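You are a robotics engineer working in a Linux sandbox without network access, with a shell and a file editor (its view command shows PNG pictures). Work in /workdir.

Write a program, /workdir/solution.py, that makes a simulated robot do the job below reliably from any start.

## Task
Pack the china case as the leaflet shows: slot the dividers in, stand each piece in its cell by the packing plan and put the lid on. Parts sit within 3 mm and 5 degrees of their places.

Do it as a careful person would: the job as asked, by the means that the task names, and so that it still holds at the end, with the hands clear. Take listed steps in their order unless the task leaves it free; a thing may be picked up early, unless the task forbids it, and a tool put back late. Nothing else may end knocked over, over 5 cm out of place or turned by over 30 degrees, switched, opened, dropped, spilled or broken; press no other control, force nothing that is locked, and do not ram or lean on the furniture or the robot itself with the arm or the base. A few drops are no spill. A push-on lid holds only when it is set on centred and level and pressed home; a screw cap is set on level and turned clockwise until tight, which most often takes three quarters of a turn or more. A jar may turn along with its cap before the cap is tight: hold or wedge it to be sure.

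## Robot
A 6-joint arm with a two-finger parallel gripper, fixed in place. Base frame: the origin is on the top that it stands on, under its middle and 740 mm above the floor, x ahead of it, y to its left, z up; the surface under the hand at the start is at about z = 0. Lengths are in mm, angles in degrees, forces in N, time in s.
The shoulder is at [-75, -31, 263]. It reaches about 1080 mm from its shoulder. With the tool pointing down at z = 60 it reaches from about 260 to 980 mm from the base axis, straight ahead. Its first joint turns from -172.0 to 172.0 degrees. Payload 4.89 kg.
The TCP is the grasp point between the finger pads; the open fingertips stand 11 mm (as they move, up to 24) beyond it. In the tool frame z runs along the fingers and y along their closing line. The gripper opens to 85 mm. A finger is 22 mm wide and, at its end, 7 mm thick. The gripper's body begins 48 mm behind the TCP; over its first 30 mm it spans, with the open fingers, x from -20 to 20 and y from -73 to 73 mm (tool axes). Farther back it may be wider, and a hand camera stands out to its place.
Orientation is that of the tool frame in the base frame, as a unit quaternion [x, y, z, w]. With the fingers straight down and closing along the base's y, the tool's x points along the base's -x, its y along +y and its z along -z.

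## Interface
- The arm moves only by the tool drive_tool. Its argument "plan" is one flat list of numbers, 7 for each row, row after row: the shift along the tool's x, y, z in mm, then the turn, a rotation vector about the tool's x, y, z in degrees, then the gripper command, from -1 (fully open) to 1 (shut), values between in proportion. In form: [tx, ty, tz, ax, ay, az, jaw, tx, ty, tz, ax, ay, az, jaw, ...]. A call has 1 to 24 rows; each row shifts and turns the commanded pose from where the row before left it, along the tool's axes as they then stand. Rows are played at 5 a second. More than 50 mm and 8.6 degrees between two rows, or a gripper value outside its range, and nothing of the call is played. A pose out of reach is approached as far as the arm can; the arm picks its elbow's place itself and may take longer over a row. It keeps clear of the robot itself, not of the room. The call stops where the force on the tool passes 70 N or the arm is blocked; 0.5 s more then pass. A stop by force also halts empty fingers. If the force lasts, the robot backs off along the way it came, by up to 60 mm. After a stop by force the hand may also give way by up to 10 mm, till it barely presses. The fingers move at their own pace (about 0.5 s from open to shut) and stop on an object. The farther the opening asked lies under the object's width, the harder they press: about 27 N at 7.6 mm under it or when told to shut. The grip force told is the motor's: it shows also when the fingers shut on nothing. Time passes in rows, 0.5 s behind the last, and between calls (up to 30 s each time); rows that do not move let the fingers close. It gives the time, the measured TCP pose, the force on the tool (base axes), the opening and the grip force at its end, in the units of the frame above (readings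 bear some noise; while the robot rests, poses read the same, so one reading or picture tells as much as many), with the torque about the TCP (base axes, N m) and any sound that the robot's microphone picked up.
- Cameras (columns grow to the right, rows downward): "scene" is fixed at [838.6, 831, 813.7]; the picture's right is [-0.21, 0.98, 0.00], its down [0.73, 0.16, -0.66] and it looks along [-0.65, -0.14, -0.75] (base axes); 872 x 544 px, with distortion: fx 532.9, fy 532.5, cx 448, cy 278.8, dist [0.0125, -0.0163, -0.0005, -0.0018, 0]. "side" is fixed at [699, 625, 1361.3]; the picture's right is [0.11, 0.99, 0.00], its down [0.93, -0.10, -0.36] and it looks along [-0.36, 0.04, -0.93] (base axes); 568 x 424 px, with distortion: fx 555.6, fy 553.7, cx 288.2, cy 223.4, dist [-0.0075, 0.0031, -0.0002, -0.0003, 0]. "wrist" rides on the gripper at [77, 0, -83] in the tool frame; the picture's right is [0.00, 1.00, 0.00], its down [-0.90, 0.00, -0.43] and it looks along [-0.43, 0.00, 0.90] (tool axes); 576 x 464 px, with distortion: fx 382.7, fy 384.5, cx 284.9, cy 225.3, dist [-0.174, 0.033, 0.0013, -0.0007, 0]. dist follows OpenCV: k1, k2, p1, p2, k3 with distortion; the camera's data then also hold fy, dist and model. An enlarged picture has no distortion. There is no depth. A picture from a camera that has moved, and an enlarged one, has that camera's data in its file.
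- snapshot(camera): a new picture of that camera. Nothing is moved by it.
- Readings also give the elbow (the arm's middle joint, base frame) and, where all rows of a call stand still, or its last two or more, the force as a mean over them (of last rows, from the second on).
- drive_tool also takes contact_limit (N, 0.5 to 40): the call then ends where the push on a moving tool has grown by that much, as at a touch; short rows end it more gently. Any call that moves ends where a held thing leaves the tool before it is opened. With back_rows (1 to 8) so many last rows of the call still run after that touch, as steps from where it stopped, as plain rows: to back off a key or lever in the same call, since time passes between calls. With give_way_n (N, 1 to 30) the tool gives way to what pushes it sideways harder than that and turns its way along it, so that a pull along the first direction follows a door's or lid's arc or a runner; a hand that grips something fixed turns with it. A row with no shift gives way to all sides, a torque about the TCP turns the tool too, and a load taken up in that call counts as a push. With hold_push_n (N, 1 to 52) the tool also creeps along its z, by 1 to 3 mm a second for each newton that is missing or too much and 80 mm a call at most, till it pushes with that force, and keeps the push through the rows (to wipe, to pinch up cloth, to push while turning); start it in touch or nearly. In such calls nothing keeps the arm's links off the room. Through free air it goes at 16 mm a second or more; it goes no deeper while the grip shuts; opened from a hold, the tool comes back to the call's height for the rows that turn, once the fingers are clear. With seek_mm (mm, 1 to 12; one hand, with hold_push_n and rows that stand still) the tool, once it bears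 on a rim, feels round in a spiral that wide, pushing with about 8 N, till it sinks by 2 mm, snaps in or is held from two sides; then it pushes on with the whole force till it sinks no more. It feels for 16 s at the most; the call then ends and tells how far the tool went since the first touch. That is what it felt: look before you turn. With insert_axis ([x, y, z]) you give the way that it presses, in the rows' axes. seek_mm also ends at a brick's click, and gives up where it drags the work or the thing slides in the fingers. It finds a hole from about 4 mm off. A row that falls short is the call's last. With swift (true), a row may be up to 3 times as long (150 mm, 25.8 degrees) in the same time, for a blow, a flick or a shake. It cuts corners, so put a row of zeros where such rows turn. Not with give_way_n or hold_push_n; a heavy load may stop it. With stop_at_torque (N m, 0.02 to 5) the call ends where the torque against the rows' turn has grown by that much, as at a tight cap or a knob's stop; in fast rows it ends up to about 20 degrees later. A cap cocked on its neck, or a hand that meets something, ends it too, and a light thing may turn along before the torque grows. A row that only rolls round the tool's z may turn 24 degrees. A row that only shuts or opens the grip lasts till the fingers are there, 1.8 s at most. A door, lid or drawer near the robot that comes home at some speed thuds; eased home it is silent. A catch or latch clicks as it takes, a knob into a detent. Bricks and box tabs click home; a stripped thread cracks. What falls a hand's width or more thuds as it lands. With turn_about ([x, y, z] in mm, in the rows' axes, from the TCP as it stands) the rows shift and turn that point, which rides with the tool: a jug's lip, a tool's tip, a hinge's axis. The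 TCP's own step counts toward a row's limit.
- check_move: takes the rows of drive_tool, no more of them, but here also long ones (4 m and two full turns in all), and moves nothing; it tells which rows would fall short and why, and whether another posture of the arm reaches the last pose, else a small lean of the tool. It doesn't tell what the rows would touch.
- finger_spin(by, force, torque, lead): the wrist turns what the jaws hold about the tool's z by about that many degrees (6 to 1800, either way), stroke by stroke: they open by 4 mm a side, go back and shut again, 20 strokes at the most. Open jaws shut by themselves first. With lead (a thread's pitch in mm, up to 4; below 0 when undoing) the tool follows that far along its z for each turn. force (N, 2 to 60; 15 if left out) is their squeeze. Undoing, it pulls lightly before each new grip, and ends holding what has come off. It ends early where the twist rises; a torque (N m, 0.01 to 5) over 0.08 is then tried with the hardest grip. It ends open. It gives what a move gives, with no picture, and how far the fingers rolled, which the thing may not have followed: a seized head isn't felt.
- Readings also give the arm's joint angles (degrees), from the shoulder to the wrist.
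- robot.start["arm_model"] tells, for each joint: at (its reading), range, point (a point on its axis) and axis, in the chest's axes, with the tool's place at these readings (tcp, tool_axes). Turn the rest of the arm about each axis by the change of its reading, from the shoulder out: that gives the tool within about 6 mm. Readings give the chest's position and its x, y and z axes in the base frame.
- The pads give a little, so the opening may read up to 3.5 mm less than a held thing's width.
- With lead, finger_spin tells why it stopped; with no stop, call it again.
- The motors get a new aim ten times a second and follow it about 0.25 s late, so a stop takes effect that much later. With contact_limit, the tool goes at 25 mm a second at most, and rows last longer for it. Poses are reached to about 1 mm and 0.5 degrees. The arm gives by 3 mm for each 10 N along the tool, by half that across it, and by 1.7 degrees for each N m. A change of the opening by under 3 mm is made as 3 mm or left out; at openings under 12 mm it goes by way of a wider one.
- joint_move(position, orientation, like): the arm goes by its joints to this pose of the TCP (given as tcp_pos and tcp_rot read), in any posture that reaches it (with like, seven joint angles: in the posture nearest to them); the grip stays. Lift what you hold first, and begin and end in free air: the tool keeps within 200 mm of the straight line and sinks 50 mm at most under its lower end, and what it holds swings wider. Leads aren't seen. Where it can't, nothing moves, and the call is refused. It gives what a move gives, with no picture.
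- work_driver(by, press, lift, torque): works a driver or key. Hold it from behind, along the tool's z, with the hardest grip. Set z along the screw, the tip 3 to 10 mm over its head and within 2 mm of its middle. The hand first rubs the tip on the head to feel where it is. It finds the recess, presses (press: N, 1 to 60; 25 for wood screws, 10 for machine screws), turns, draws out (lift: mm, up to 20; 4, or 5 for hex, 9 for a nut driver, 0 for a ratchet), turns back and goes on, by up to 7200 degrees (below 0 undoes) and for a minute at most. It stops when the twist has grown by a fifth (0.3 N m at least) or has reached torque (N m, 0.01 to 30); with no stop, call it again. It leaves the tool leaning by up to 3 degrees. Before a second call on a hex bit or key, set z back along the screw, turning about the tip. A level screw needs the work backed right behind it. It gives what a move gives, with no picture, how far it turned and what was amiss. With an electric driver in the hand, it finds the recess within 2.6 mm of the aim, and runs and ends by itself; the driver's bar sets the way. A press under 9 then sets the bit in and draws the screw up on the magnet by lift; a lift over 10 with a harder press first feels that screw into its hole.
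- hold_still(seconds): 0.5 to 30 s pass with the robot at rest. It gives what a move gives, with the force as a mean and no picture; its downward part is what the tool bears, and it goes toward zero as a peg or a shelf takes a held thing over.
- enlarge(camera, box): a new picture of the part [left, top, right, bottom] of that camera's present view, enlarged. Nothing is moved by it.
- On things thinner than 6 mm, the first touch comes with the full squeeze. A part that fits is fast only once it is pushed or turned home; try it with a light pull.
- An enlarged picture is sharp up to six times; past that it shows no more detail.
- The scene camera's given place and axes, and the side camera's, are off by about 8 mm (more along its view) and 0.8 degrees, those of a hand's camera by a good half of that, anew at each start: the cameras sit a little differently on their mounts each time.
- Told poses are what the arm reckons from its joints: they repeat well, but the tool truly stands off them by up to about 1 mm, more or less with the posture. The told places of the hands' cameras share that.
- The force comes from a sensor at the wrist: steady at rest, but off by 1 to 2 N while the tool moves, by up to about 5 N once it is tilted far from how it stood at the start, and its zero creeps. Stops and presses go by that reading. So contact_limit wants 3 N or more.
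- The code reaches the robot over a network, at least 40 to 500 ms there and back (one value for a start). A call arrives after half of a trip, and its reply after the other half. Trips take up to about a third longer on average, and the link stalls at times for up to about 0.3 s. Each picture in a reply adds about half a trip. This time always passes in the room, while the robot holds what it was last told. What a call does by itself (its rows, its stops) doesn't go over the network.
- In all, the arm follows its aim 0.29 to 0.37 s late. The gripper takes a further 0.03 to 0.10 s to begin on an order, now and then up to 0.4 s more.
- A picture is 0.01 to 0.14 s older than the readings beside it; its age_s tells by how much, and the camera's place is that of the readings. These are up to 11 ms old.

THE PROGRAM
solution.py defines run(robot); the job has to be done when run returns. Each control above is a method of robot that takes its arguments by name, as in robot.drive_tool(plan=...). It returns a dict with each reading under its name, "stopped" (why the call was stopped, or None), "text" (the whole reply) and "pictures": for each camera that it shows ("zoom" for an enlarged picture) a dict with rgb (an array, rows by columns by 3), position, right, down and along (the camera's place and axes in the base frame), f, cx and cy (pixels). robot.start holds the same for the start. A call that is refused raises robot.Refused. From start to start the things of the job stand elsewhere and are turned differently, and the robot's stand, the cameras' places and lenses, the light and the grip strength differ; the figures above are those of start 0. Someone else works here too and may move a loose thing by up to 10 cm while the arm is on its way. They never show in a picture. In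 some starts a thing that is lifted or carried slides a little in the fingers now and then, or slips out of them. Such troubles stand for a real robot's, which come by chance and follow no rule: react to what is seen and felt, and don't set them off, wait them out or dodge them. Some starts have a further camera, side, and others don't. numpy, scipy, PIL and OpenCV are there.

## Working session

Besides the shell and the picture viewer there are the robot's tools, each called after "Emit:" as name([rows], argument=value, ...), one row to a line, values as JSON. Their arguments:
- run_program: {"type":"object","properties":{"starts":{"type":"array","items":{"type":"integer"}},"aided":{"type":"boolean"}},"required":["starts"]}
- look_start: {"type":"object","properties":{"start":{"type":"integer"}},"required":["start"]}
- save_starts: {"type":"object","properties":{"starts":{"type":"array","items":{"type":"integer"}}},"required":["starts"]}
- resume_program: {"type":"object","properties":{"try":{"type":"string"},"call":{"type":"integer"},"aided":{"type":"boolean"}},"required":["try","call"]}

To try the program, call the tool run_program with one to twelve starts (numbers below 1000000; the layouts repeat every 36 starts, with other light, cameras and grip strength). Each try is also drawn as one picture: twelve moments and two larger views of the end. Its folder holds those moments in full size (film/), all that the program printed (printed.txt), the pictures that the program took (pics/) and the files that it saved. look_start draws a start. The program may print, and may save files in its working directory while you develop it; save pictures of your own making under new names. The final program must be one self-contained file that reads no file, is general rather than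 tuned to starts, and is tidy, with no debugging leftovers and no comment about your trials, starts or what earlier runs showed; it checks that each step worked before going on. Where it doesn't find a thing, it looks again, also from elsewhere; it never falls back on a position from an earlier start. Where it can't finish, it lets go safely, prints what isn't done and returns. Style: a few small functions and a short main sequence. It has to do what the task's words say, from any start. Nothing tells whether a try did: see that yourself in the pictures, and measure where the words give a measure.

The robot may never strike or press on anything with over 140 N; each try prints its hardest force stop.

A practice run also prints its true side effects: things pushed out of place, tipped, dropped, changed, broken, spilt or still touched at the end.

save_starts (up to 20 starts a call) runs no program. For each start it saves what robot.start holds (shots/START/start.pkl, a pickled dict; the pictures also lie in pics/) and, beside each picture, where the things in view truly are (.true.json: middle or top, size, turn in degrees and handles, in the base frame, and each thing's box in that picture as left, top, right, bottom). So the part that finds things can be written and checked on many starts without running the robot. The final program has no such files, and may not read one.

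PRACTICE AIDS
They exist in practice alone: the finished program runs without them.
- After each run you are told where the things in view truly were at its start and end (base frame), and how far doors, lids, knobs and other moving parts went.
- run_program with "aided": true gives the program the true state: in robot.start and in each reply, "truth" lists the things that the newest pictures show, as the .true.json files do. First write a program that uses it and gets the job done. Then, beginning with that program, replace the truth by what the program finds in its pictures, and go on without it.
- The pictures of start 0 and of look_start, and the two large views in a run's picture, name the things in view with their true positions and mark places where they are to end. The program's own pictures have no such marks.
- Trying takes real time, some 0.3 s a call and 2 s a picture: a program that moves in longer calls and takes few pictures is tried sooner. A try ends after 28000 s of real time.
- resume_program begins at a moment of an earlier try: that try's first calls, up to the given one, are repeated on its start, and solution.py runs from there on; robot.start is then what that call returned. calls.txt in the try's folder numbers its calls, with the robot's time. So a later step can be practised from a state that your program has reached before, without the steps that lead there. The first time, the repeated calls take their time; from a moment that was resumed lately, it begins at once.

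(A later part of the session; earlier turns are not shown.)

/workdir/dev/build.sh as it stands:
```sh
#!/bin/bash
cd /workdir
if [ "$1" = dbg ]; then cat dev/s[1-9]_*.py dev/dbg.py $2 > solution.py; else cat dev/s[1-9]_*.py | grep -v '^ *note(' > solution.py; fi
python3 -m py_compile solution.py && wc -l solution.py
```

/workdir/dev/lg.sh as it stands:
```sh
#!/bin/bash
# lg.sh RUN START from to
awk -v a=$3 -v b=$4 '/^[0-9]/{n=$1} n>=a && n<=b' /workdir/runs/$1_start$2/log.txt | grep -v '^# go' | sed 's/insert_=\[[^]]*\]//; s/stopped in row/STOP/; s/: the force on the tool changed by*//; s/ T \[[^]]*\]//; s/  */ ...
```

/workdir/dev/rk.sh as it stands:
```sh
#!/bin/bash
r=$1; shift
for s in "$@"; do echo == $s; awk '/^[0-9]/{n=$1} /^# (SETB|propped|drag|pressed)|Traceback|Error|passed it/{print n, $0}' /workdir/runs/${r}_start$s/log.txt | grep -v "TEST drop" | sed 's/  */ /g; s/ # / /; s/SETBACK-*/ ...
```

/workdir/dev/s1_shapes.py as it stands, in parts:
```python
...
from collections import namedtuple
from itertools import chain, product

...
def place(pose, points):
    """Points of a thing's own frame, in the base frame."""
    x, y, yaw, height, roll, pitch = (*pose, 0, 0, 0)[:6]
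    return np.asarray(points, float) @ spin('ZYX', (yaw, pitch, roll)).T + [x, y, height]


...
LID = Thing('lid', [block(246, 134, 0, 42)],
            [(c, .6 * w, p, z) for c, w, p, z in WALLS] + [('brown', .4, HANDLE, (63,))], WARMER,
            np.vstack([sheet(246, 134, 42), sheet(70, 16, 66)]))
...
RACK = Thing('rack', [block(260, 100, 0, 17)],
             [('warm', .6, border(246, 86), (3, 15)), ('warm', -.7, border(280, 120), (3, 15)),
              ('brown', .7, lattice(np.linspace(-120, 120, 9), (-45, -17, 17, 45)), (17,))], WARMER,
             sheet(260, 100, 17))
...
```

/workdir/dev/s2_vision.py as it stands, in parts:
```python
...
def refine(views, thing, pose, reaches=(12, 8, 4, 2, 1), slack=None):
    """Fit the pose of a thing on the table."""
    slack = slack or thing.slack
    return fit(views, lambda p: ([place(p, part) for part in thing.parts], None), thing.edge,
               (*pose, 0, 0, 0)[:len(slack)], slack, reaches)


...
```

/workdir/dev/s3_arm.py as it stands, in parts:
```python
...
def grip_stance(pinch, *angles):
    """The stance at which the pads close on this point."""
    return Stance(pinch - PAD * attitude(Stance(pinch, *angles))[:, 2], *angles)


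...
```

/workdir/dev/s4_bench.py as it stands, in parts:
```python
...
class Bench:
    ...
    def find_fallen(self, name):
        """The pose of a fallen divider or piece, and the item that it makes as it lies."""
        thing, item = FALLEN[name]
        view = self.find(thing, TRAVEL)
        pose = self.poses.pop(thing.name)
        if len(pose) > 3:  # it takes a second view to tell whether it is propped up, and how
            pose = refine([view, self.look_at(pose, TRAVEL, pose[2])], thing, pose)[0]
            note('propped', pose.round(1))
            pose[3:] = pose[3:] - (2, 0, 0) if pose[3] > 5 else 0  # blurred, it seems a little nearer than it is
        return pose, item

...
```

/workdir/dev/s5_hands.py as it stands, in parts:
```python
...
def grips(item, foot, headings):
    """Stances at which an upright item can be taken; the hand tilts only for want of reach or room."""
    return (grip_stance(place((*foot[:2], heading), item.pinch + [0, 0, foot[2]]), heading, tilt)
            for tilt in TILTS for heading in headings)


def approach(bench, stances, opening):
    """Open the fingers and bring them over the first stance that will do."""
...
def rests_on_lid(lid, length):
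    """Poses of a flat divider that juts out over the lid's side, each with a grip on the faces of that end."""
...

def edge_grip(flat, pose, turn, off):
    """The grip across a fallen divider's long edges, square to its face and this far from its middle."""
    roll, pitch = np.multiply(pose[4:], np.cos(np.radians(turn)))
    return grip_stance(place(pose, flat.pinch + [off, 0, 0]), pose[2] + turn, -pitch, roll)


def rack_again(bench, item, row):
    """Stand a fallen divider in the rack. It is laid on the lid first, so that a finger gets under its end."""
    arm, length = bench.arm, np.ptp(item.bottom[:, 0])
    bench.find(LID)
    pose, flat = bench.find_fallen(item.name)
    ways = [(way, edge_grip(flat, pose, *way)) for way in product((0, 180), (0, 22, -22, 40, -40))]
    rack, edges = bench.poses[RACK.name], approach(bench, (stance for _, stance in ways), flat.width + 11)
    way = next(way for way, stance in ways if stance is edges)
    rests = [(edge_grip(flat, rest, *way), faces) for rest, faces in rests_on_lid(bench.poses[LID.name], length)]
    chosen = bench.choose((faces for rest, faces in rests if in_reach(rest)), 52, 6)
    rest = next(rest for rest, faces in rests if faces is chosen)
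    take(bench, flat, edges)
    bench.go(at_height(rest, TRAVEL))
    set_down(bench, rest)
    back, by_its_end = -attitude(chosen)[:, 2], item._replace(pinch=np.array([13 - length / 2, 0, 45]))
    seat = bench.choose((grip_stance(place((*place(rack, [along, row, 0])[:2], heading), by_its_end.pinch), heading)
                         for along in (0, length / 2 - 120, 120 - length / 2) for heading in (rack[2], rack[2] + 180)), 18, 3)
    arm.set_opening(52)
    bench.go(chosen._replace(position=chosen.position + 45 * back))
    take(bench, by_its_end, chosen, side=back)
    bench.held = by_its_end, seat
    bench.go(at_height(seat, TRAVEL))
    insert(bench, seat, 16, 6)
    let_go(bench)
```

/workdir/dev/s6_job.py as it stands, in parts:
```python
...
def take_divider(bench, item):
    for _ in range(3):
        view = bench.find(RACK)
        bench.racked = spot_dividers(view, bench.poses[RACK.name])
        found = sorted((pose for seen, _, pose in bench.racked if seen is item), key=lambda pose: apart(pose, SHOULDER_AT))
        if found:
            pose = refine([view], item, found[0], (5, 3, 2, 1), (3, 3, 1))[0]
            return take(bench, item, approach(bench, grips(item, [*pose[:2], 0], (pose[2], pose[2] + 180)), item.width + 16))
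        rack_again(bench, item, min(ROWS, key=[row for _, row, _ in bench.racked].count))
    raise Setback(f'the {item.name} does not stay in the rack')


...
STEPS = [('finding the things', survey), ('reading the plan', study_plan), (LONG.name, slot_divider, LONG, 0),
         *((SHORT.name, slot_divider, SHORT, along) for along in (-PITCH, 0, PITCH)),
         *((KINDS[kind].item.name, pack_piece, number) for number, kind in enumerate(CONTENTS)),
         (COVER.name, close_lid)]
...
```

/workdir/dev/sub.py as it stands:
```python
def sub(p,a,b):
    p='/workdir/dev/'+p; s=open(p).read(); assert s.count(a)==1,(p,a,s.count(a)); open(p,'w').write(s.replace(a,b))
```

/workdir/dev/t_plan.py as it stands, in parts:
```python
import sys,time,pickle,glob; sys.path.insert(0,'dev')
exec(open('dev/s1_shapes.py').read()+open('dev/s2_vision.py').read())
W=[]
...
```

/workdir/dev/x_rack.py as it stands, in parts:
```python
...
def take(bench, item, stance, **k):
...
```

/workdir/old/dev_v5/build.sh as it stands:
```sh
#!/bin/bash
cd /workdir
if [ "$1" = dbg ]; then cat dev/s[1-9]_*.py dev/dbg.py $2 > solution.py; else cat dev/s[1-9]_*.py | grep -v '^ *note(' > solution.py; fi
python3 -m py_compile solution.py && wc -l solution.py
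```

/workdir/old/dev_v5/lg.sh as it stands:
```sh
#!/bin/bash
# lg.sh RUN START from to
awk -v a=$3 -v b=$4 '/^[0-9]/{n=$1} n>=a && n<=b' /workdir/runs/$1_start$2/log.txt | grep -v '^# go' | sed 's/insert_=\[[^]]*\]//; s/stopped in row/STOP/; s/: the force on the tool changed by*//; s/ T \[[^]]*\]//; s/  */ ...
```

View /workdir/v/a.png

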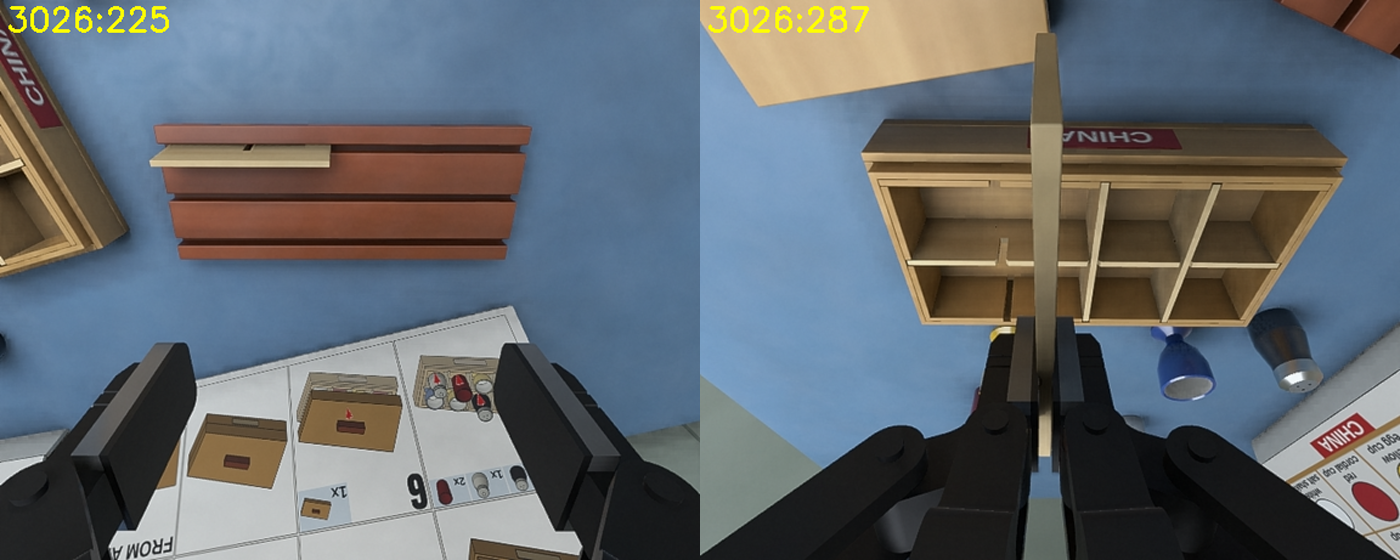

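```bash
cd /workdir; cat runs/0{25,26,29,30,31}_start*/log.txt | grep "^# slid" | awk '{print ($4=="divider"||$3=="lid")?$3:"piece", $NF}' | sort | uniq -c | tr '\n' ';'; echo; cat runs/0{25,26,29,30,31}_start*/log.txt | grep "^# SETBACK" | sort | uniq -c | sort -rn
```

```text
     24 lid -10;     11 lid -20;      1 lid -30;     23 lid 0;     60 long 0;     48 piece -10;     35 piece -20;     22 piece -30;     11 piece -38;      4 piece -45;    345 piece 0;      3 short -10;      3 short -20;    173 short 0;      1 short 30;
      7 # SETBACK the fallen short divider is not to be seen
      6 # SETBACK something is in the way at the yellow egg cup
      4 # SETBACK the yellow egg cup is no longer there
      4 # SETBACK the short divider slipped out of the fingers
      4 # SETBACK the pepper shaker slipped out of the fingers
      4 # SETBACK the blue egg cup slipped out of the fingers
      4 # SETBACK the blue egg cup is no longer there
      4 # SETBACK the arm was stopped on its way, or lost its load
      3 # SETBACK the fingers missed the lid
      2 # SETBACK the salt shaker is no longer there
      2 # SETBACK the long divider slipped out of the fingers
      2 # SETBACK the cordial cup is no longer there
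      1 # SETBACK the yellow egg cup slipped out of the fingers
      1 # SETBACK the short divider does not go into its slots
      1 # SETBACK the salt shaker slipped out of the fingers
      1 # SETBACK the pepper shaker is no longer there
      1 # SETBACK the lid slipped out of the fingers
      1 # SETBACK the lid is not home
      1 # SETBACK the lid does not go on
      1 # SETBACK the fingers missed the yellow egg cup
      1 # SETBACK the fingers missed the pepper shaker
      1 # SETBACK something is in the way at the salt shaker
      1 # SETBACK something is in the way at the cordial cup
```

```bash
cd /workdir; python3 - <<'EOF'
exec(open('/workdir/dev/sub.py').read())
sub('s6_job.py','''            pose = refine([view], item, found[0], (5, 3, 2, 1), (3, 3, 1))[0]
            return take(bench, item, approach(bench, grips(item, [*pose[:2], 0], (pose[2], pose[2] + 180)), item.width + 16))
''','''            bench.racked = [other for other in bench.racked if other[2] is not found[0]]
            pose = refine([view], item, found[0], (5, 3, 2, 1), (3, 3, 1))[0]
            return take(bench, item, approach(bench, grips(item, [*pose[:2], 0], (pose[2], pose[2] + 180)), item.width + 24))
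''')
EOF
dev/build.sh dbg dev/x_rack.py
```

```text
1458 solution.py
```

Emit:
run_program(starts=[0,9,16,20,22,7], aided=true)

```text
start 0: the program ran to its end; ended at 772 s after 789 calls; force stops 0; side effects: none; picture: runs/035_start0/film.png
truly, at the start (base frame, mm): china case middle [216.0, 609.0, 25.0], turned 21.0 degrees; long divider middle [-112.0, 492.0, 26.0], turned 47.0 degrees; short divider middle [-110.0, 391.0, 26.0], turned 47.0 degrees; short divider middle [-11.0, 499.0, 26.0], turned 47.0 degrees; short divider middle [-86.0, 469.0, 26.0], turned 47.0 degrees; egg cup middle [431.0, 762.0, 31.0], turned -52.0 degrees; egg cup middle [463.0, 902.0, 31.0], turned -154.0 degrees; egg cup middle [390.0, 708.0, 31.0], turned 134.0 degrees; egg cup middle [311.0, 931.0, 31.0], turned -59.0 degrees; cordial cup middle [354.0, 818.0, 32.0], turned -110.0 degrees; cordial cup middle [529.0, 834.0, 32.0], turned -7.0 degrees; salt shaker middle [65.0, 776.0, 33.0], turned -26.0 degrees; pepper shaker middle [176.0, 841.0, 33.0], turned 147.0 degrees; china case lid middle [93.0, 326.0, 33.0], turned 53.0 degrees; divider rack middle [-86.0, 469.0, 9.0], turned 47.0 degrees; leaflet middle [-183.0, 749.0, 133.0], turned 45.0 degrees
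truly, at the end (base frame, mm): china case middle [217.0, 609.0, 25.0], turned 21.0 degrees; long divider middle [217.0, 610.0, 29.0], turned 21.0 degrees; short divider middle [165.0, 589.0, 29.0], turned 111.0 degrees; short divider middle [269.0, 630.0, 29.0], turned -69.0 degrees; short divider middle [217.0, 609.0, 29.0], turned 111.0 degrees; egg cup middle [431.0, 762.0, 31.0], turned -52.0 degrees; egg cup middle [463.0, 902.0, 31.0], turned -154.0 degrees; egg cup middle [390.0, 708.0, 31.0], turned 134.0 degrees; egg cup middle [311.0, 931.0, 31.0], turned -59.0 degrees; cordial cup middle [354.0, 818.0, 32.0], turned -110.0 degrees; cordial cup middle [529.0, 834.0, 32.0], turned -7.0 degrees; salt shaker middle [65.0, 776.0, 33.0], turned -26.0 degrees; pepper shaker middle [176.0, 841.0, 33.0], turned 147.0 degrees; china case lid middle [93.0, 326.0, 33.0], turned 53.0 degrees

start 9: the program ran to its end; ended at 323 s after 346 calls; force stops 0; side effects: none; picture: runs/035_start9/film.png
truly, at the start (base frame, mm): china case middle [568.0, -203.0, 25.0], turned 19.0 degrees; long divider middle [511.0, 139.0, 26.0], turned -56.0 degrees; short divider middle [412.0, 161.0, 26.0], turned -56.0 degrees; short divider middle [493.0, 39.0, 26.0], turned -56.0 degrees; short divider middle [481.0, 120.0, 26.0], turned -56.0 degrees; egg cup middle [596.0, -428.0, 31.0], turned -37.0 degrees; egg cup middle [795.0, -320.0, 31.0], turned 140.0 degrees; egg cup middle [930.0, -379.0, 31.0], turned -37.0 degrees; egg cup middle [711.0, -77.0, 31.0], turned -76.0 degrees; cordial cup middle [836.0, -247.0, 32.0], turned -174.0 degrees; cordial cup middle [675.0, -323.0, 32.0], turned 75.0 degrees; salt shaker middle [824.0, -463.0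, 33.0], turned -77.0 degrees; pepper shaker middle [1014.0, -367.0, 33.0], turned -51.0 degrees; china case lid middle [293.0, -27.0, 33.0], turned -38.0 degrees
truly, at the end (base frame, mm): china case middle [568.0, -203.0, 25.0], turned 19.0 degrees; long divider middle [555.0, 173.0, 5.0], turned -44.0 degrees; short divider middle [407.0, 158.0, 26.0], turned -57.0 degrees; short divider middle [489.0, 37.0, 26.0], turned -57.0 degrees; short divider middle [477.0, 116.0, 26.0], turned -57.0 degrees; egg cup middle [596.0, -428.0, 31.0], turned -37.0 degrees; egg cup middle [795.0, -320.0, 31.0], turned 140.0 degrees; egg cup middle [930.0, -379.0, 31.0], turned -37.0 degrees; egg cup middle [711.0, -77.0, 31.0], turned -76.0 degrees; cordial cup middle [836.0, -247.0, 32.0], turned -174.0 degrees; cordial cup middle [675.0, -323.0, 32.0], turned 75.0 degrees; salt shaker middle [824.0, -463.0, 33.0], turned -77.0 degrees; pepper shaker middle [1014.0, -367.0, 33.0], turned -51.0 degrees; china case lid middle [293.0, -27.0, 33.0], turned -38.0 degrees; leaflet middle [688.0, 209.0, 133.0], turned -43.0 degrees; divider rack middle [477.0, 116.0, 9.0], turned -57.0 degrees
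Stopped, as the hand cannot get there. Not done: long divider, short divider, short divider, short divider.

start 16: the program ran to its end; ended at 300 s after 361 calls; force stops 0; side effects: none; picture: runs/035_start16/film.png
truly, at the start (base frame, mm): china case middle [585.0, -261.0, 25.0], turned -179.0 degrees; long divider middle [854.0, -426.0, 26.0], turned 155.0 degrees; short divider middle [950.0, -393.0, 26.0], turned 155.0 degrees; short divider middle [817.0, -332.0, 26.0], turned 155.0 degrees; short divider middle [869.0, -394.0, 26.0], turned 155.0 degrees; egg cup middle [652.0, -142.0, 31.0], turned 159.0 degrees; egg cup middle [323.0, -311.0, 31.0], turned -99.0 degrees; egg cup middle [188.0, -274.0, 31.0], turned -117.0 degrees; egg cup middle [447.0, -454.0, 31.0], turned 136.0 degrees; cordial cup middle [478.0, -100.0, 32.0], turned -175.0 degrees; cordial cup middle [250.0, -17.0, 32.0], turned -59.0 degrees; salt shaker middle [251.0, -397.0, 33.0], turned 39.0 degrees; pepper shaker middle [137.0, -370.0, 33.0], turned 164.0 degrees; china case lid middle [901.0, -99.0, 33.0], turned 176.0 degrees; packing plan middle [284.0, -598.0, 113.0], turned 172.0 degrees
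truly, at the end (base frame, mm): china case middle [585.0, -261.0, 25.0], turned -179.0 degrees; long divider middle [886.0, -426.0, 19.0], turned 147.0 degrees; short divider middle [957.0, -382.0, 26.0], turned 152.0 degrees; short divider middle [829.0, -313.0, 26.0], turned 152.0 degrees; short divider middle [876.0, -378.0, 26.0], turned 152.0 degrees; egg cup middle [652.0, -142.0, 31.0], turned 159.0 degrees; egg cup middle [323.0, -311.0, 31.0], turned -99.0 degrees; egg cup middle [188.0, -274.0, 31.0], turned -117.0 degrees; egg cup middle [447.0, -454.0, 31.0], turned 136.0 degrees; cordial cup middle [478.0, -100.0, 32.0], turned -175.0 degrees; cordial cup middle [250.0, -17.0, 32.0], turned -59.0 degrees; salt shaker middle [251.0, -397.0, 33.0], turned 39.0 degrees; pepper shaker middle [137.0, -370.0, 33.0], turned 164.0 degrees; china case lid middle [901.0, -99.0, 33.0], turned 176.0 degrees; divider rack middle [875.0, -380.0, 9.0], turned 152.0 degrees; leaflet middle [750.0, -608.0, 133.0], turned -180.0 degrees
Stopped, as the hand cannot get there. Not done: long divider, short divider, short divider, short divider.

start 20: the program ran to its end; ended at 662 s after 515 calls; force stops 0; side effects: none; picture: runs/035_start20/film.png
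truly, at the start (base frame, mm): china case middle [548.0, -203.0, 25.0], turned 22.0 degrees; long divider middle [498.0, 125.0, 26.0], turned -44.0 degrees; short divider middle [396.0, 126.0, 26.0], turned -44.0 degrees; short divider middle [501.0, 24.0, 26.0], turned -44.0 degrees; short divider middle [473.0, 100.0, 26.0], turned -44.0 degrees; egg cup middle [827.0, -471.0, 31.0], turned 48.0 degrees; egg cup middle [931.0, -376.0, 31.0], turned 19.0 degrees; egg cup middle [689.0, -355.0, 31.0], turned -7.0 degrees; egg cup middle [811.0, -98.0, 31.0], turned -11.0 degrees; cordial cup middle [745.0, -218.0, 32.0], turned -123.0 degrees; cordial cup middle [577.0, -475.0, 32.0], turned -76.0 degrees; salt shaker middle [820.0, -296.0, 33.0], turned 4.0 degrees; pepper shaker middle [778.0, -539.0, 33.0], turned -115.0 degrees; china case lid middle [290.0, -50.0, 33.0], turned -60.0 degrees
truly, at the end (base frame, mm): china case middle [547.0, -202.0, 25.0], turned 22.0 degrees; long divider middle [547.0, -202.0, 29.0], turned 22.0 degrees; short divider middle [496.0, -223.0, 29.0], turned -68.0 degrees; short divider middle [600.0, -180.0, 29.0], turned 112.0 degrees; short divider middle [548.0, -202.0, 29.0], turned -68.0 degrees; egg cup middle [827.0, -471.0, 31.0], turned 48.0 degrees; egg cup middle [931.0, -376.0, 31.0], turned 19.0 degrees; egg cup middle [689.0, -355.0, 31.0], turned -7.0 degrees; egg cup middle [811.0, -98.0, 31.0], turned -11.0 degrees; cordial cup middle [745.0, -218.0, 32.0], turned -123.0 degrees; cordial cup middle [577.0, -475.0, 32.0], turned -76.0 degrees; salt shaker middle [820.0, -296.0, 33.0], turned 4.0 degrees; pepper shaker middle [778.0, -539.0, 33.0], turned -115.0 degrees; china case lid middle [290.0,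 -50.0, 33.0], turned -60.0 degrees; divider rack middle [472.0, 98.0, 9.0], turned -43.0 degrees; leaflet middle [735.0, 185.0, 133.0], turned -45.0 degrees

start 22: the program ran to its end; ended at 302 s after 357 calls; force stops 1, the hardest at 70 N; side effects: none; picture: runs/035_start22/film.png
truly, at the start (base frame, mm): china case middle [691.0, 165.0, 25.0], turned -46.0 degrees; long divider middle [929.0, 245.0, 26.0], turned -148.0 degrees; short divider middle [955.0, 343.0, 26.0], turned -148.0 degrees; short divider middle [830.0, 267.0, 26.0], turned -148.0 degrees; short divider middle [911.0, 275.0, 26.0], turned -148.0 degrees; egg cup middle [420.0, 38.0, 31.0], turned -50.0 degrees; egg cup middle [423.0, -299.0, 31.0], turned -105.0 degrees; egg cup middle [229.0, -64.0, 31.0], turned -80.0 degrees; egg cup middle [330.0, 68.0, 31.0], turned 75.0 degrees; cordial cup middle [499.0, -59.0, 32.0], turned -91.0 degrees; cordial cup middle [552.0, 112.0, 32.0], turned 47.0 degrees; salt shaker middle [272.0, -158.0, 33.0], turned -37.0 degrees; pepper shaker middle [589.0, 24.0, 33.0], turned -45.0 degrees; china case lid middle [768.0, 462.0, 33.0], turned -161.0 degrees
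truly, at the end (base frame, mm): china case middle [691.0, 165.0, 25.0], turned -46.0 degrees; long divider middle [934.0, 253.0, 19.0], turned -161.0 degrees; short divider middle [953.0, 348.0, 26.0], turned -150.0 degrees; short divider middle [827.0, 275.0, 26.0], turned -150.0 degrees; short divider middle [906.0, 284.0, 26.0], turned -150.0 degrees; egg cup middle [420.0, 38.0, 31.0], turned -50.0 degrees; egg cup middle [423.0, -299.0, 31.0], turned -105.0 degrees; egg cup middle [229.0, -64.0, 31.0], turned -80.0 degrees; egg cup middle [330.0, 68.0, 31.0], turned 75.0 degrees; cordial cup middle [499.0, -59.0, 32.0], turned -91.0 degrees; cordial cup middle [552.0, 112.0, 32.0], turned 47.0 degrees; salt shaker middle [272.0, -158.0, 33.0], turned -37.0 degrees; pepper shaker middle [589.0, 24.0, 33.0], turned -45.0 degrees; china case lid middle [768.0, 462.0, 33.0], turned -161.0 degrees; leaflet middle [987.0, 62.0, 133.0], turned -135.0 degrees; divider rack middle [907.0, 282.0, 9.0], turned -150.0 degrees
Stopped, as the hand cannot get there. Not done: long divider, short divider, short divider, short divider.

start 7: the program ran to its end; ended at 408 s after 342 calls; force stops 0; side effects: none; picture: runs/035_start7/film.png
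truly, at the start (base frame, mm): china case middle [578.0, -140.0, 25.0], turned -45.0 degrees; long divider middle [484.0, 157.0, 26.0], turned -40.0 degrees; short divider middle [383.0, 151.0, 26.0], turned -40.0 degrees; short divider middle [494.0, 56.0, 26.0], turned -40.0 degrees; short divider middle [461.0, 130.0, 26.0], turned -40.0 degrees; egg cup middle [470.0, -215.0, 31.0], turned 22.0 degrees; egg cup middle [647.0, -357.0, 31.0], turned 4.0 degrees; egg cup middle [858.0, -399.0, 31.0], turned -29.0 degrees; egg cup middle [723.0, -131.0, 31.0], turned -33.0 degrees; cordial cup middle [789.0, -261.0, 32.0], turned -15.0 degrees; cordial cup middle [820.0, -136.0, 32.0], turned -175.0 degrees; salt shaker middle [907.0, -243.0, 33.0], turned 135.0 degrees; pepper shaker middle [911.0, -347.0, 33.0], turned 18.0 degrees; china case lid middle [308.0, -17.0, 33.0], turned -66.0 degrees
truly, at the end (base frame, mm): china case middle [578.0, -140.0, 25.0], turned -45.0 degrees; long divider middle [529.0, 179.0, 2.0], turned -44.0 degrees; short divider middle [382.0, 150.0, 26.0], turned -41.0 degrees; short divider middle [493.0, 56.0, 26.0], turned -40.0 degrees; short divider middle [459.0, 128.0, 26.0], turned -40.0 degrees; egg cup middle [470.0, -215.0, 31.0], turned 22.0 degrees; egg cup middle [647.0, -357.0, 31.0], turned 4.0 degrees; egg cup middle [858.0, -399.0, 31.0], turned -29.0 degrees; egg cup middle [723.0, -131.0, 31.0], turned -33.0 degrees; cordial cup middle [789.0, -261.0, 32.0], turned -15.0 degrees; cordial cup middle [820.0, -136.0, 32.0], turned -175.0 degrees; salt shaker middle [907.0, -243.0, 33.0], turned 135.0 degrees; pepper shaker middle [911.0, -347.0, 33.0], turned 18.0 degrees; china case lid middle [308.0, -17.0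, 33.0], turned -66.0 degrees; leaflet middle [626.0, 268.0, 133.0], turned -51.0 degrees; divider rack middle [460.0, 130.0, 9.0], turned -40.0 degrees
Stopped, as something is in the way at the long divider. Not done: long divider, short divider, short divider, short divider.
```

```bash
cd /workdir; MAXL=16 dev/rk.sh 035 0 9 16 20 22 7
```

```text
== 0
92 truth [('l', [21, 69, 16], -40, 83)];133 at [-120 532 186 16 8 6];203 pressed -0;245 pressed -0;290 pressed -0;320 truth [('s', [114, -87, 2], 24, 90)];385 at [130 928 223 21 -62 -0];385  the hand cannot get there;468 at [ 60 492 -109 2 2 -0];475  something is in the way at the short divider;616 at [ 60 491 -109 2 3 -0];673 truth [('s', [-11, -33, 19], 39, 90)];714 at [-66 438 86 20 3 0];784 pressed -0;
== 9
85 truth [('l', [5, -96, 8], 13, 70)];125 at [557 174 -43 8 24 0];134  something is in the way at the long divider;176 at [554 171 316 4 11 0];176  the hand cannot get there;218 at [554 171 316 3 10 0];218  the hand cannot get there;258 at [554 171 316 4 10 0];258  the hand cannot get there;300 at [554 171 316 4 10 0 ];300  the hand cannot get there;341 at [554 171 316 4 10 0];341  the hand cannot get there;
== 16
85 truth [('l', [-31, 31, 19], -4, 90)];141 at [ 882 -438 331 20 -1 0];149  something is in the way at the long divider;190 at [ 883 -434 329 17 0 -0];199  something is in the way at the long divider;241 at [ 884 -430 328 19 1 0];249  something is in the way at the long divider;285 at [ 885 -426 -32 19 -4 0];285  the hand cannot get there;320 at [ 885 -425 -32 19 -4 0];320  the hand cannot get there;356 at [ 885 -425 -32 19 -4 0];356  the hand cannot get there;
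== 20
85 truth [('l', [43, -9, 34], 0, 39)];109  something is in the way at the long divider;158 pressed -0;200 pressed -0;241 pressed -0;271 truth [('s', [-42, 93, 2], -5, 90)];302 at [436 3 -48 1 -3 0];363 truth [('s', [-23, -6, 19], -5, 90)];436 at [489 87 131 18 1 0];510 pressed -0;
== 22
91 truth [('l', [6, -43, 19], -11, 90)];126 at [942 236 21 19 5 0];135 135 t118 r1 [922 226 43] h21 F [1, -1, 2] T [0, 0, 0] o 26 stopped;135  the fingers missed the long divider;172 at [938 248 20 19 4 0];180  something is in the way at the long divider;216 at [938 248 20 18 4 0];225  something is in the way at the long divider;262 at [938 248 20 18 4 0];270  something is in the way at the long divider;306 at [935 250 19 18 4 0];315  something is in the way at the long divider;352 at [934 253 19 18 4 0];352  the hand cannot get there;
== 7
87 truth [('l', [-20, -82, 2], -4, 90)];119 at [528 178 136 2 -4 0];127  something is in the way at the long divider;161 at [528 178 136 3 -4 0];170  something is in the way at the long divider;202 at [528 178 136 1 3 -0];211  something is in the way at the long divider;245 at [528 178 136 3 -4 0];254  something is in the way at the long divider;286 at [528 178 136 2 1 -0];295  something is in the way at the long divider;329 at [528 178 136 3 -4 0];337  something is in the way at the long divider;
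```

```bash
cd /workdir; dev/lg.sh 035 22 130 137 190;  dev/lg.sh 035 20 440 447 170; dev/lg.sh 035 0 137 143 170
```

```text
130 t112 r1 [922.7 226.9 170.3] h21.1 F [0.6, -0.3, -0.3] o 53.2 
131 t114 r3 [922.3 226.5 88.9] h21.1 F [0.5, -0.3, 0.0] o 53.2 
133 t114 r1 [922.6 226.5 84.6] h21.1 F [1.3, 0.2, 0.9] o 53.2 
134 t117 r10 contact=4 [922. 227.2 39.7] h21.1 F [-0.1, -0.5, 1.1] o 53.2 
135 t118 r1 [922.9 226.9 43.4] h21.1 F [1.5, -1.0, 2.3] o 26.0 STOP 1: the force on the tool passed its 
# SETBACK the fingers missed the long divider
136 t119 r1 [922.8 227.2 42.6] h21.1 F [0.9, -0.4, 0.9] o 40.0 
137 t121 r7 [922.4 227.2 167.2] h21.1 F [0.0, -0.4, 0.0] o 40.0 
440 t533 r1 [504.7 71.1 169.7] h132.2 F [-0.3, 0.1, -0.1] o 53.2 
441 t535 r3 [505.1 71.1 88.6] h131.7 F [-0.2, 0.3, 0.4] o 53.2 
443 t536 r1 [505.2 71.1 84.2] h132.2 F [0.0, 0.2, 0.4] o 53.2 
444 t539 r10 contact=4 [504.4 71.5 38.1] h131.8 F [-0.8, -0.2, 1.9] o 53.2 
445 t540 r1 [504.6 71.7 39.3] h131.8 F [0.0, 0.7, 5.1] o 42.0 | short divider [ 21.1 0.7 -20.3] yaw 0 tilt 90
# gripped short divider
446 t542 r7 [505. 71.9 169. ] h131.8 F [0.0, 0.1, -0.1] o 42.0 | short divider [ 21.3 1.1 -20. ] yaw 0 tilt 89
137 t112 r3 [-145.5 532.3 171.2] h-174.8 F [0.7, 0.0, 0.2] o 52.9 
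138 t113 r3 [-144.4 532.2 82.9] h-174.7 F [0.3, 0.0, 0.6] o 52.9 
140 t115 r1 [-144.6 533.1 79.4] h-174.9 F [0.4, 0.5, 0.7] o 52.9 
141 t117 r10 contact=4 [-144.5 532.3 33.6] h-174.7 F [0.4, 0.2, 0.5] o 52.9 
142 t118 r1 [-144.5 532.3 33.9] h-174.7 F [-0.1, -0.1, 1.5] o 42.2 | long divider [-23.4 2.5 -17.9] yaw 2 tilt 83
# gripped long divider
143 t121 r7 [-144.4 532.3 170. ] h-174.7 F [0.6, -0.3, -0.4] o 42.2 | long divider [-23.2 3.5 -18. ] yaw 2 tilt 83
```

```bash
cd /workdir; python3 - <<'EOF'
exec(open('/workdir/dev/sub.py').read())
sub('s4_bench.py','''            pose[3:] = pose[3:] - (2, 0, 0) if pose[3] > 5 else 0  # blurred, it seems a little nearer than it is
''','''            beyond_doubt = (abs(pose[3:]) > (4, 6, 2)) & (pose[3] > 4)
            pose[3:] = (pose[3:] - (2, 0, 0)) * beyond_doubt  # blurred, it seems a little nearer than it is
''')
sub('s5_hands.py','''def edge_grip(flat, pose, turn, off):
    """The grip across a fallen divider's long edges, square to its face and this far from its middle."""
    roll, pitch = np.multiply(pose[4:], np.cos(np.radians(turn)))
    return grip_stance(place(pose, flat.pinch + [off, 0, 0]), pose[2] + turn, -pitch, roll)
''','''def edge_grip(pose, flat, facing):
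    """The grip across a fallen divider's long edges, square to it; the hand faces its way (1) or the other (-1)."""
    roll, pitch = np.multiply(pose[4:], facing)
    return grip_stance(place(pose, flat.pinch * [facing, 1, 1]), pose[2] + 180 * (facing < 0), -pitch, roll)
''')
sub('s5_hands.py','''    ways = [(way, edge_grip(flat, pose, *way)) for way in product((0, 180), (0, 22, -22, 40, -40))]
    rack, edges = bench.poses[RACK.name], approach(bench, (stance for _, stance in ways), flat.width + 11)
    way = next(way for way, stance in ways if stance is edges)
    rests = [(edge_grip(flat, rest, *way), faces) for rest, faces in rests_on_lid(bench.poses[LID.name], length)]
''','''    ways = [(flat._replace(pinch=flat.pinch + [off, 0, 0]), facing)
            for off in (0, 20, -20, 40, -40, 65, -65, 95, -95) if abs(off) < length / 2 - 12 for facing in (1, -1)]
    stances = [edge_grip(pose, *way) for way in ways]
    rack, edges = bench.poses[RACK.name], approach(bench, stances, flat.width + 11)
    flat, facing = next(way for way, stance in zip(ways, stances) if stance is edges)
    rests = [(edge_grip(rest, flat, facing), faces) for rest, faces in rests_on_lid(bench.poses[LID.name], length)]
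''')
sub('s1_shapes.py','from itertools import chain, product','from itertools import chain')
EOF
cat > dev/x_rack2.py <<'EOF'
# practice: let the long divider fall near the rack once
STEPS[:] = STEPS[:3]
EOF
sed -n '3,$p' dev/x_rack.py >> dev/x_rack2.py
dev/build.sh dbg dev/x_rack2.py
```

```text
1461 solution.py
```

Emit:
run_program(starts=[9,16,22,7,14,4], aided=true)

```text
start 9: the program ran to its end; ended at 483 s after 553 calls; force stops 0; side effects: none; picture: runs/036_start9/film.png
truly, at the start (base frame, mm): china case middle [568.0, -203.0, 25.0], turned 19.0 degrees; long divider middle [511.0, 139.0, 26.0], turned -56.0 degrees; short divider middle [412.0, 161.0, 26.0], turned -56.0 degrees; short divider middle [493.0, 39.0, 26.0], turned -56.0 degrees; short divider middle [481.0, 120.0, 26.0], turned -56.0 degrees; egg cup middle [596.0, -428.0, 31.0], turned -37.0 degrees; egg cup middle [795.0, -320.0, 31.0], turned 140.0 degrees; egg cup middle [930.0, -379.0, 31.0], turned -37.0 degrees; egg cup middle [711.0, -77.0, 31.0], turned -76.0 degrees; cordial cup middle [836.0, -247.0, 32.0], turned -174.0 degrees; cordial cup middle [675.0, -323.0, 32.0], turned 75.0 degrees; salt shaker middle [824.0, -463.0, 33.0], turned -77.0 degrees; pepper shaker middle [1014.0, -367.0, 33.0], turned -51.0 degrees; china case lid middle [293.0, -27.0, 33.0], turned -38.0 degrees
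truly, at the end (base frame, mm): china case middle [568.0, -203.0, 25.0], turned 19.0 degrees; long divider middle [538.0, 170.0, 5.0], turned -49.0 degrees; short divider middle [394.0, 157.0, 26.0], turned -63.0 degrees; short divider middle [460.0, 27.0, 26.0], turned -63.0 degrees; short divider middle [459.0, 108.0, 26.0], turned -63.0 degrees; egg cup middle [596.0, -428.0, 31.0], turned -37.0 degrees; egg cup middle [795.0, -320.0, 31.0], turned 140.0 degrees; egg cup middle [930.0, -379.0, 31.0], turned -37.0 degrees; egg cup middle [711.0, -77.0, 31.0], turned -76.0 degrees; cordial cup middle [836.0, -247.0, 32.0], turned -174.0 degrees; cordial cup middle [675.0, -323.0, 32.0], turned 75.0 degrees; salt shaker middle [824.0, -463.0, 33.0], turned -77.0 degrees; pepper shaker middle [1014.0, -367.0, 33.0], turned -51.0 degrees; china case lid middle [293.0, -27.0, 33.0], turned -38.0 degrees; leaflet middle [686.0, 207.0, 133.0], turned -43.0 degrees; divider rack middle [460.0, 109.0, 9.0], turned -63.0 degrees
Stopped, as something is in the way at the long divider. Not done: long divider.

start 16: the program ran to its end; ended at 342 s after 411 calls; force stops 0; side effects: none; picture: runs/036_start16/film.png
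truly, at the start (base frame, mm): china case middle [585.0, -261.0, 25.0], turned -179.0 degrees; long divider middle [854.0, -426.0, 26.0], turned 155.0 degrees; short divider middle [950.0, -393.0, 26.0], turned 155.0 degrees; short divider middle [817.0, -332.0, 26.0], turned 155.0 degrees; short divider middle [869.0, -394.0, 26.0], turned 155.0 degrees; egg cup middle [652.0, -142.0, 31.0], turned 159.0 degrees; egg cup middle [323.0, -311.0, 31.0], turned -99.0 degrees; egg cup middle [188.0, -274.0, 31.0], turned -117.0 degrees; egg cup middle [447.0, -454.0, 31.0], turned 136.0 degrees; cordial cup middle [478.0, -100.0, 32.0], turned -175.0 degrees; cordial cup middle [250.0, -17.0, 32.0], turned -59.0 degrees; salt shaker middle [251.0, -397.0, 33.0], turned 39.0 degrees; pepper shaker middle [137.0, -370.0, 33.0], turned 164.0 degrees; china case lid middle [901.0, -99.0, 33.0], turned 176.0 degrees; packing plan middle [284.0, -598.0, 113.0], turned 172.0 degrees
truly, at the end (base frame, mm): china case middle [585.0, -261.0, 25.0], turned -179.0 degrees; long divider middle [911.0, -487.0, 16.0], turned -179.0 degrees; short divider middle [951.0, -391.0, 26.0], turned 155.0 degrees; short divider middle [817.0, -332.0, 26.0], turned 155.0 degrees; short divider middle [870.0, -392.0, 26.0], turned 155.0 degrees; egg cup middle [652.0, -142.0, 31.0], turned 159.0 degrees; egg cup middle [323.0, -311.0, 31.0], turned -99.0 degrees; egg cup middle [188.0, -274.0, 31.0], turned -117.0 degrees; egg cup middle [447.0, -454.0, 31.0], turned 136.0 degrees; cordial cup middle [478.0, -100.0, 32.0], turned -175.0 degrees; cordial cup middle [250.0, -17.0, 32.0], turned -59.0 degrees; salt shaker middle [251.0, -397.0, 33.0], turned 39.0 degrees; pepper shaker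 middle [137.0, -370.0, 33.0], turned 164.0 degrees; china case lid middle [901.0, -99.0, 33.0], turned 176.0 degrees; leaflet middle [750.0, -608.0, 133.0], turned -180.0 degrees; divider rack middle [869.0, -394.0, 9.0], turned 155.0 degrees
Stopped, as the hand cannot get there. Not done: long divider.

start 22: the program ran to its end; ended at 227 s after 202 calls; force stops 0; side effects: none; picture: runs/036_start22/film.png
truly, at the start (base frame, mm): china case middle [691.0, 165.0, 25.0], turned -46.0 degrees; long divider middle [929.0, 245.0, 26.0], turned -148.0 degrees; short divider middle [955.0, 343.0, 26.0], turned -148.0 degrees; short divider middle [830.0, 267.0, 26.0], turned -148.0 degrees; short divider middle [911.0, 275.0, 26.0], turned -148.0 degrees; egg cup middle [420.0, 38.0, 31.0], turned -50.0 degrees; egg cup middle [423.0, -299.0, 31.0], turned -105.0 degrees; egg cup middle [229.0, -64.0, 31.0], turned -80.0 degrees; egg cup middle [330.0, 68.0, 31.0], turned 75.0 degrees; cordial cup middle [499.0, -59.0, 32.0], turned -91.0 degrees; cordial cup middle [552.0, 112.0, 32.0], turned 47.0 degrees; salt shaker middle [272.0, -158.0, 33.0], turned -37.0 degrees; pepper shaker middle [589.0, 24.0, 33.0], turned -45.0 degrees; china case lid middle [768.0, 462.0, 33.0], turned -161.0 degrees
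truly, at the end (base frame, mm): china case middle [691.0, 164.0, 25.0], turned -46.0 degrees; long divider middle [691.0, 164.0, 29.0], turned -46.0 degrees; short divider middle [955.0, 343.0, 26.0], turned -148.0 degrees; short divider middle [830.0, 267.0, 26.0], turned -148.0 degrees; short divider middle [910.0, 277.0, 26.0], turned -148.0 degrees; egg cup middle [420.0, 38.0, 31.0], turned -50.0 degrees; egg cup middle [423.0, -299.0, 31.0], turned -105.0 degrees; egg cup middle [229.0, -64.0, 31.0], turned -80.0 degrees; egg cup middle [330.0, 68.0, 31.0], turned 75.0 degrees; cordial cup middle [499.0, -59.0, 32.0], turned -91.0 degrees; cordial cup middle [552.0, 112.0, 32.0], turned 47.0 degrees; salt shaker middle [272.0, -158.0, 33.0], turned -37.0 degrees; pepper shaker middle [589.0, 24.0, 33.0], turned -45.0 degrees; china case lid middle [775.0, 476.0, 33.0], turned -156.0 degrees; leaflet middle [988.0, 62.0, 133.0], turned -135.0 degrees; packing plan middle [647.0, -137.0, 113.0], turned -141.0 degrees

start 7: the program ran to its end; ended at 312 s after 233 calls; force stops 0; side effects: none; picture: runs/036_start7/film.png
truly, at the start (base frame, mm): china case middle [578.0, -140.0, 25.0], turned -45.0 degrees; long divider middle [484.0, 157.0, 26.0], turned -40.0 degrees; short divider middle [383.0, 151.0, 26.0], turned -40.0 degrees; short divider middle [494.0, 56.0, 26.0], turned -40.0 degrees; short divider middle [461.0, 130.0, 26.0], turned -40.0 degrees; egg cup middle [470.0, -215.0, 31.0], turned 22.0 degrees; egg cup middle [647.0, -357.0, 31.0], turned 4.0 degrees; egg cup middle [858.0, -399.0, 31.0], turned -29.0 degrees; egg cup middle [723.0, -131.0, 31.0], turned -33.0 degrees; cordial cup middle [789.0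, -261.0, 32.0], turned -15.0 degrees; cordial cup middle [820.0, -136.0, 32.0], turned -175.0 degrees; salt shaker middle [907.0, -243.0, 33.0], turned 135.0 degrees; pepper shaker middle [911.0, -347.0, 33.0], turned 18.0 degrees; china case lid middle [308.0, -17.0, 33.0], turned -66.0 degrees
truly, at the end (base frame, mm): china case middle [578.0, -140.0, 25.0], turned -45.0 degrees; long divider middle [577.0, -140.0, 29.0], turned -45.0 degrees; short divider middle [382.0, 151.0, 26.0], turned -41.0 degrees; short divider middle [492.0, 55.0, 26.0], turned -41.0 degrees; short divider middle [458.0, 128.0, 26.0], turned -41.0 degrees; egg cup middle [470.0, -215.0, 31.0], turned 22.0 degrees; egg cup middle [647.0, -357.0, 31.0], turned 4.0 degrees; egg cup middle [858.0, -399.0, 31.0], turned -29.0 degrees; egg cup middle [723.0, -131.0, 31.0], turned -33.0 degrees; cordial cup middle [789.0, -261.0, 32.0], turned -15.0 degrees; cordial cup middle [820.0, -136.0, 32.0], turned -175.0 degrees; salt shaker middle [907.0, -243.0, 33.0], turned 135.0 degrees; pepper shaker middle [911.0, -347.0, 33.0], turned 18.0 degrees; china case lid middle [308.0, -17.0, 33.0], turned -66.0 degrees; packing plan middle [900.0, -12.0, 113.0], turned -45.0 degrees; divider rack middle [460.0, 129.0, 9.0], turned -41.0 degrees

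start 14: the program ran to its end; ended at 161 s after 139 calls; force stops 0; side effects: none; picture: runs/036_start14/film.png
truly, at the start (base frame, mm): china case middle [604.0, -180.0, 25.0], turned -46.0 degrees; long divider middle [497.0, 162.0, 26.0], turned -22.0 degrees; short divider middle [403.0, 125.0, 26.0], turned -22.0 degrees; short divider middle [539.0, 70.0, 26.0], turned -22.0 degrees; short divider middle [484.0, 130.0, 26.0], turned -22.0 degrees; egg cup middle [789.0, -269.0, 31.0], turned -61.0 degrees; egg cup middle [560.0, -396.0, 31.0], turned 44.0 degrees; egg cup middle [677.0, -499.0, 31.0], turned -31.0 degrees; egg cup middle [706.0, -321.0, 31.0], turned -88.0 degrees; cordial cup middle [759.0, -169.0, 32.0], turned -127.0 degrees; cordial cup middle [893.0, -163.0, 32.0], turned 66.0 degrees; salt shaker middle [748.0, -44.0, 33.0], turned 14.0 degrees; pepper shaker middle [502.0, -247.0, 33.0], turned 152.0 degrees; china case lid middle [306.0, -146.0, 33.0], turned -61.0 degrees; divider rack middle [484.0, 130.0, 9.0], turned -22.0 degrees; leaflet middle [751.0, 176.0, 133.0], turned -44.0 degrees
truly, at the end (base frame, mm): china case middle [604.0, -181.0, 25.0], turned -46.0 degrees; long divider middle [604.0, -181.0, 29.0], turned 134.0 degrees; short divider middle [404.0, 125.0, 26.0], turned -22.0 degrees; short divider middle [539.0, 70.0, 26.0], turned -22.0 degrees; short divider middle [484.0, 130.0, 26.0], turned -22.0 degrees; egg cup middle [789.0, -269.0, 31.0], turned -61.0 degrees; egg cup middle [560.0, -396.0, 31.0], turned 44.0 degrees; egg cup middle [677.0, -499.0, 31.0], turned -31.0 degrees; egg cup middle [706.0, -321.0, 31.0], turned -88.0 degrees; cordial cup middle [759.0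, -169.0, 32.0], turned -127.0 degrees; cordial cup middle [893.0, -163.0, 32.0], turned 66.0 degrees; salt shaker middle [748.0, -44.0, 33.0], turned 14.0 degrees; pepper shaker middle [502.0, -247.0, 33.0], turned 152.0 degrees; china case lid middle [306.0, -146.0, 33.0], turned -61.0 degrees

start 4: the program ran to its end; ended at 242 s after 284 calls; force stops 0; side effects: none; picture: runs/036_start4/film.png
truly, at the start (base frame, mm): china case middle [390.0, -418.0, 25.0], turned 3.0 degrees; long divider middle [508.0, -150.0, 26.0], turned -83.0 degrees; short divider middle [430.0, -86.0, 26.0], turned -83.0 degrees; short divider middle [447.0, -231.0, 26.0], turned -83.0 degrees; short divider middle [473.0, -154.0, 26.0], turned -83.0 degrees; egg cup middle [328.0, -787.0, 31.0], turned -23.0 degrees; egg cup middle [246.0, -895.0, 31.0], turned -26.0 degrees; egg cup middle [200.0, -493.0, 31.0], turned 171.0 degrees; egg cup middle [221.0, -755.0, 31.0], turned -16.0 degrees; cordial cup middle [180.0, -597.0, 32.0], turned 111.0 degrees; cordial cup middle [85.0, -439.0, 32.0], turned 77.0 degrees; salt shaker middle [548.0, -567.0, 33.0], turned -85.0 degrees; pepper shaker middle [278.0, -603.0, 33.0], turned 153.0 degrees; china case lid middle [311.0, -147.0, 33.0], turned -95.0 degrees; leaflet middle [663.0, -271.0, 133.0], turned -90.0 degrees; divider rack middle [473.0, -154.0, 9.0], turned -83.0 degrees
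truly, at the end (base frame, mm): china case middle [390.0, -418.0, 25.0], turned 3.0 degrees; long divider middle [525.0, -151.0, 19.0], turned -101.0 degrees; short divider middle [430.0, -86.0, 26.0], turned -83.0 degrees; short divider middle [447.0, -231.0, 26.0], turned -83.0 degrees; short divider middle [471.0, -154.0, 26.0], turned -83.0 degrees; egg cup middle [328.0, -787.0, 31.0], turned -23.0 degrees; egg cup middle [246.0, -895.0, 31.0], turned -26.0 degrees; egg cup middle [200.0, -493.0, 31.0], turned 171.0 degrees; egg cup middle [221.0, -755.0, 31.0], turned -16.0 degrees; cordial cup middle [180.0, -597.0, 32.0], turned 111.0 degrees; cordial cup middle [85.0, -439.0, 32.0], turned 77.0 degrees; salt shaker middle [548.0, -567.0, 33.0], turned -85.0 degrees; pepper shaker middle [278.0, -603.0, 33.0], turned 153.0 degrees; china case lid middle [311.0, -147.0, 33.0], turned -95.0 degrees; leaflet middle [663.0, -271.0, 133.0], turned -90.0 degrees; divider rack middle [473.0, -154.0, 9.0], turned -83.0 degrees
Stopped, as the hand cannot get there. Not done: long divider.
```

```bash
cd /workdir; MAXL=12 dev/rk.sh 036 9 16 22 7 14 4; grep -E "^# (NO|WARN|approach)" runs/036_start4/log.txt | sort | uniq -c | sort -rn | head -8 | cut -c1-140;  grep -E "^# (NO|WARN|approach)" runs/036_start16/log.txt | sort | uniq -c | sort -rn | head -5 | cut -c1-140
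```

```text
== 9
85 truth [('l', [13, -81, 10], 5, 65)];154 at [540 171 308 10 29 -0];163  something is in the way at the long divider;241 at [539 171 309 9 27 -0];249  something is in the way at the long divider;327 at [540 170 309 9 25 -0];336  something is in the way at the long divider;415 at [539 170 309 7 23 -0];423  something is in the way at the long divider;497 at [539 169 309 8 23 -0];506  something is in the way at the long divider;539 at [540 168 310 8 20 -0];
== 16
85 truth [('l', [-76, 63, 16], 26, 79)];157 at [ 911 -486 1 14 13 -5 ];157  the hand cannot get there;190 at [ 910 -486 181 14 -10 5];190  the hand cannot get there;231 at [ 911 -486 1 15 13 -5 ];231  the hand cannot get there;303 at [ 910 -486 1 15 13 -4];303  the hand cannot get there;375 at [ 911 -486 1 14 13 -5 ];375  the hand cannot get there;407 at [ 911 -486 1 14 11 -5];
== 22
91 truth [('l', [3, -37, 19], -16, 90)];126 at [935 240 16 17 5 0];197 pressed -0;
== 7
87 truth [('l', [-43, -13, 42], 45, 74)];152 at [499 110 185 40 16 -18 ];228 pressed -0;
== 14
85 truth [];134 pressed -0;
== 4
85 truth [('l', [3, 53, 19], -18, 107)];117 at [ 524 -150 259 18 -18 -5];117  the hand cannot get there;149 at [ 524 -150 259 18 -18 -5];149  the hand cannot get there;182 at [ 524 -150 258 18 -19 -5];182  the hand cannot get there;214 at [ 524 -150 259 18 -18 -5];214  the hand cannot get there;246 at [ 524 -150 259 18 -18 -5];246  the hand cannot get there;279 at [ 524 -150 259 18 -19 -5];
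      6 # WARN tight []
      1 # approach [ 504. -113.   48.] [277.   0.   0.]
      6 # WARN tight []
      1 # approach [ 820. -411.   48.] [335.   0.   0.]
```

```bash
cd /workdir; dev/build.sh dbg; cp -r dev old/dev_v6 2>/dev/null; rm -f old/dev_v6/*.pkl; python3 -c "print([(s,s%36) for s in range(4032,4058)])"
```

```text
1446 solution.py
[(4032, 0), (4033, 1), (4034, 2), (4035, 3), (4036, 4), (4037, 5), (4038, 6), (4039, 7), (4040, 8), (4041, 9), (4042, 10), (4043, 11), (4044, 12), (4045, 13), (4046, 14), (4047, 15), (4048, 16), (4049, 17), (4050, 18), (4051, 19), (4052, 20), (4053, 21), (4054, 22), (4055, 23), (4056, 24), (4057, 25)]
```

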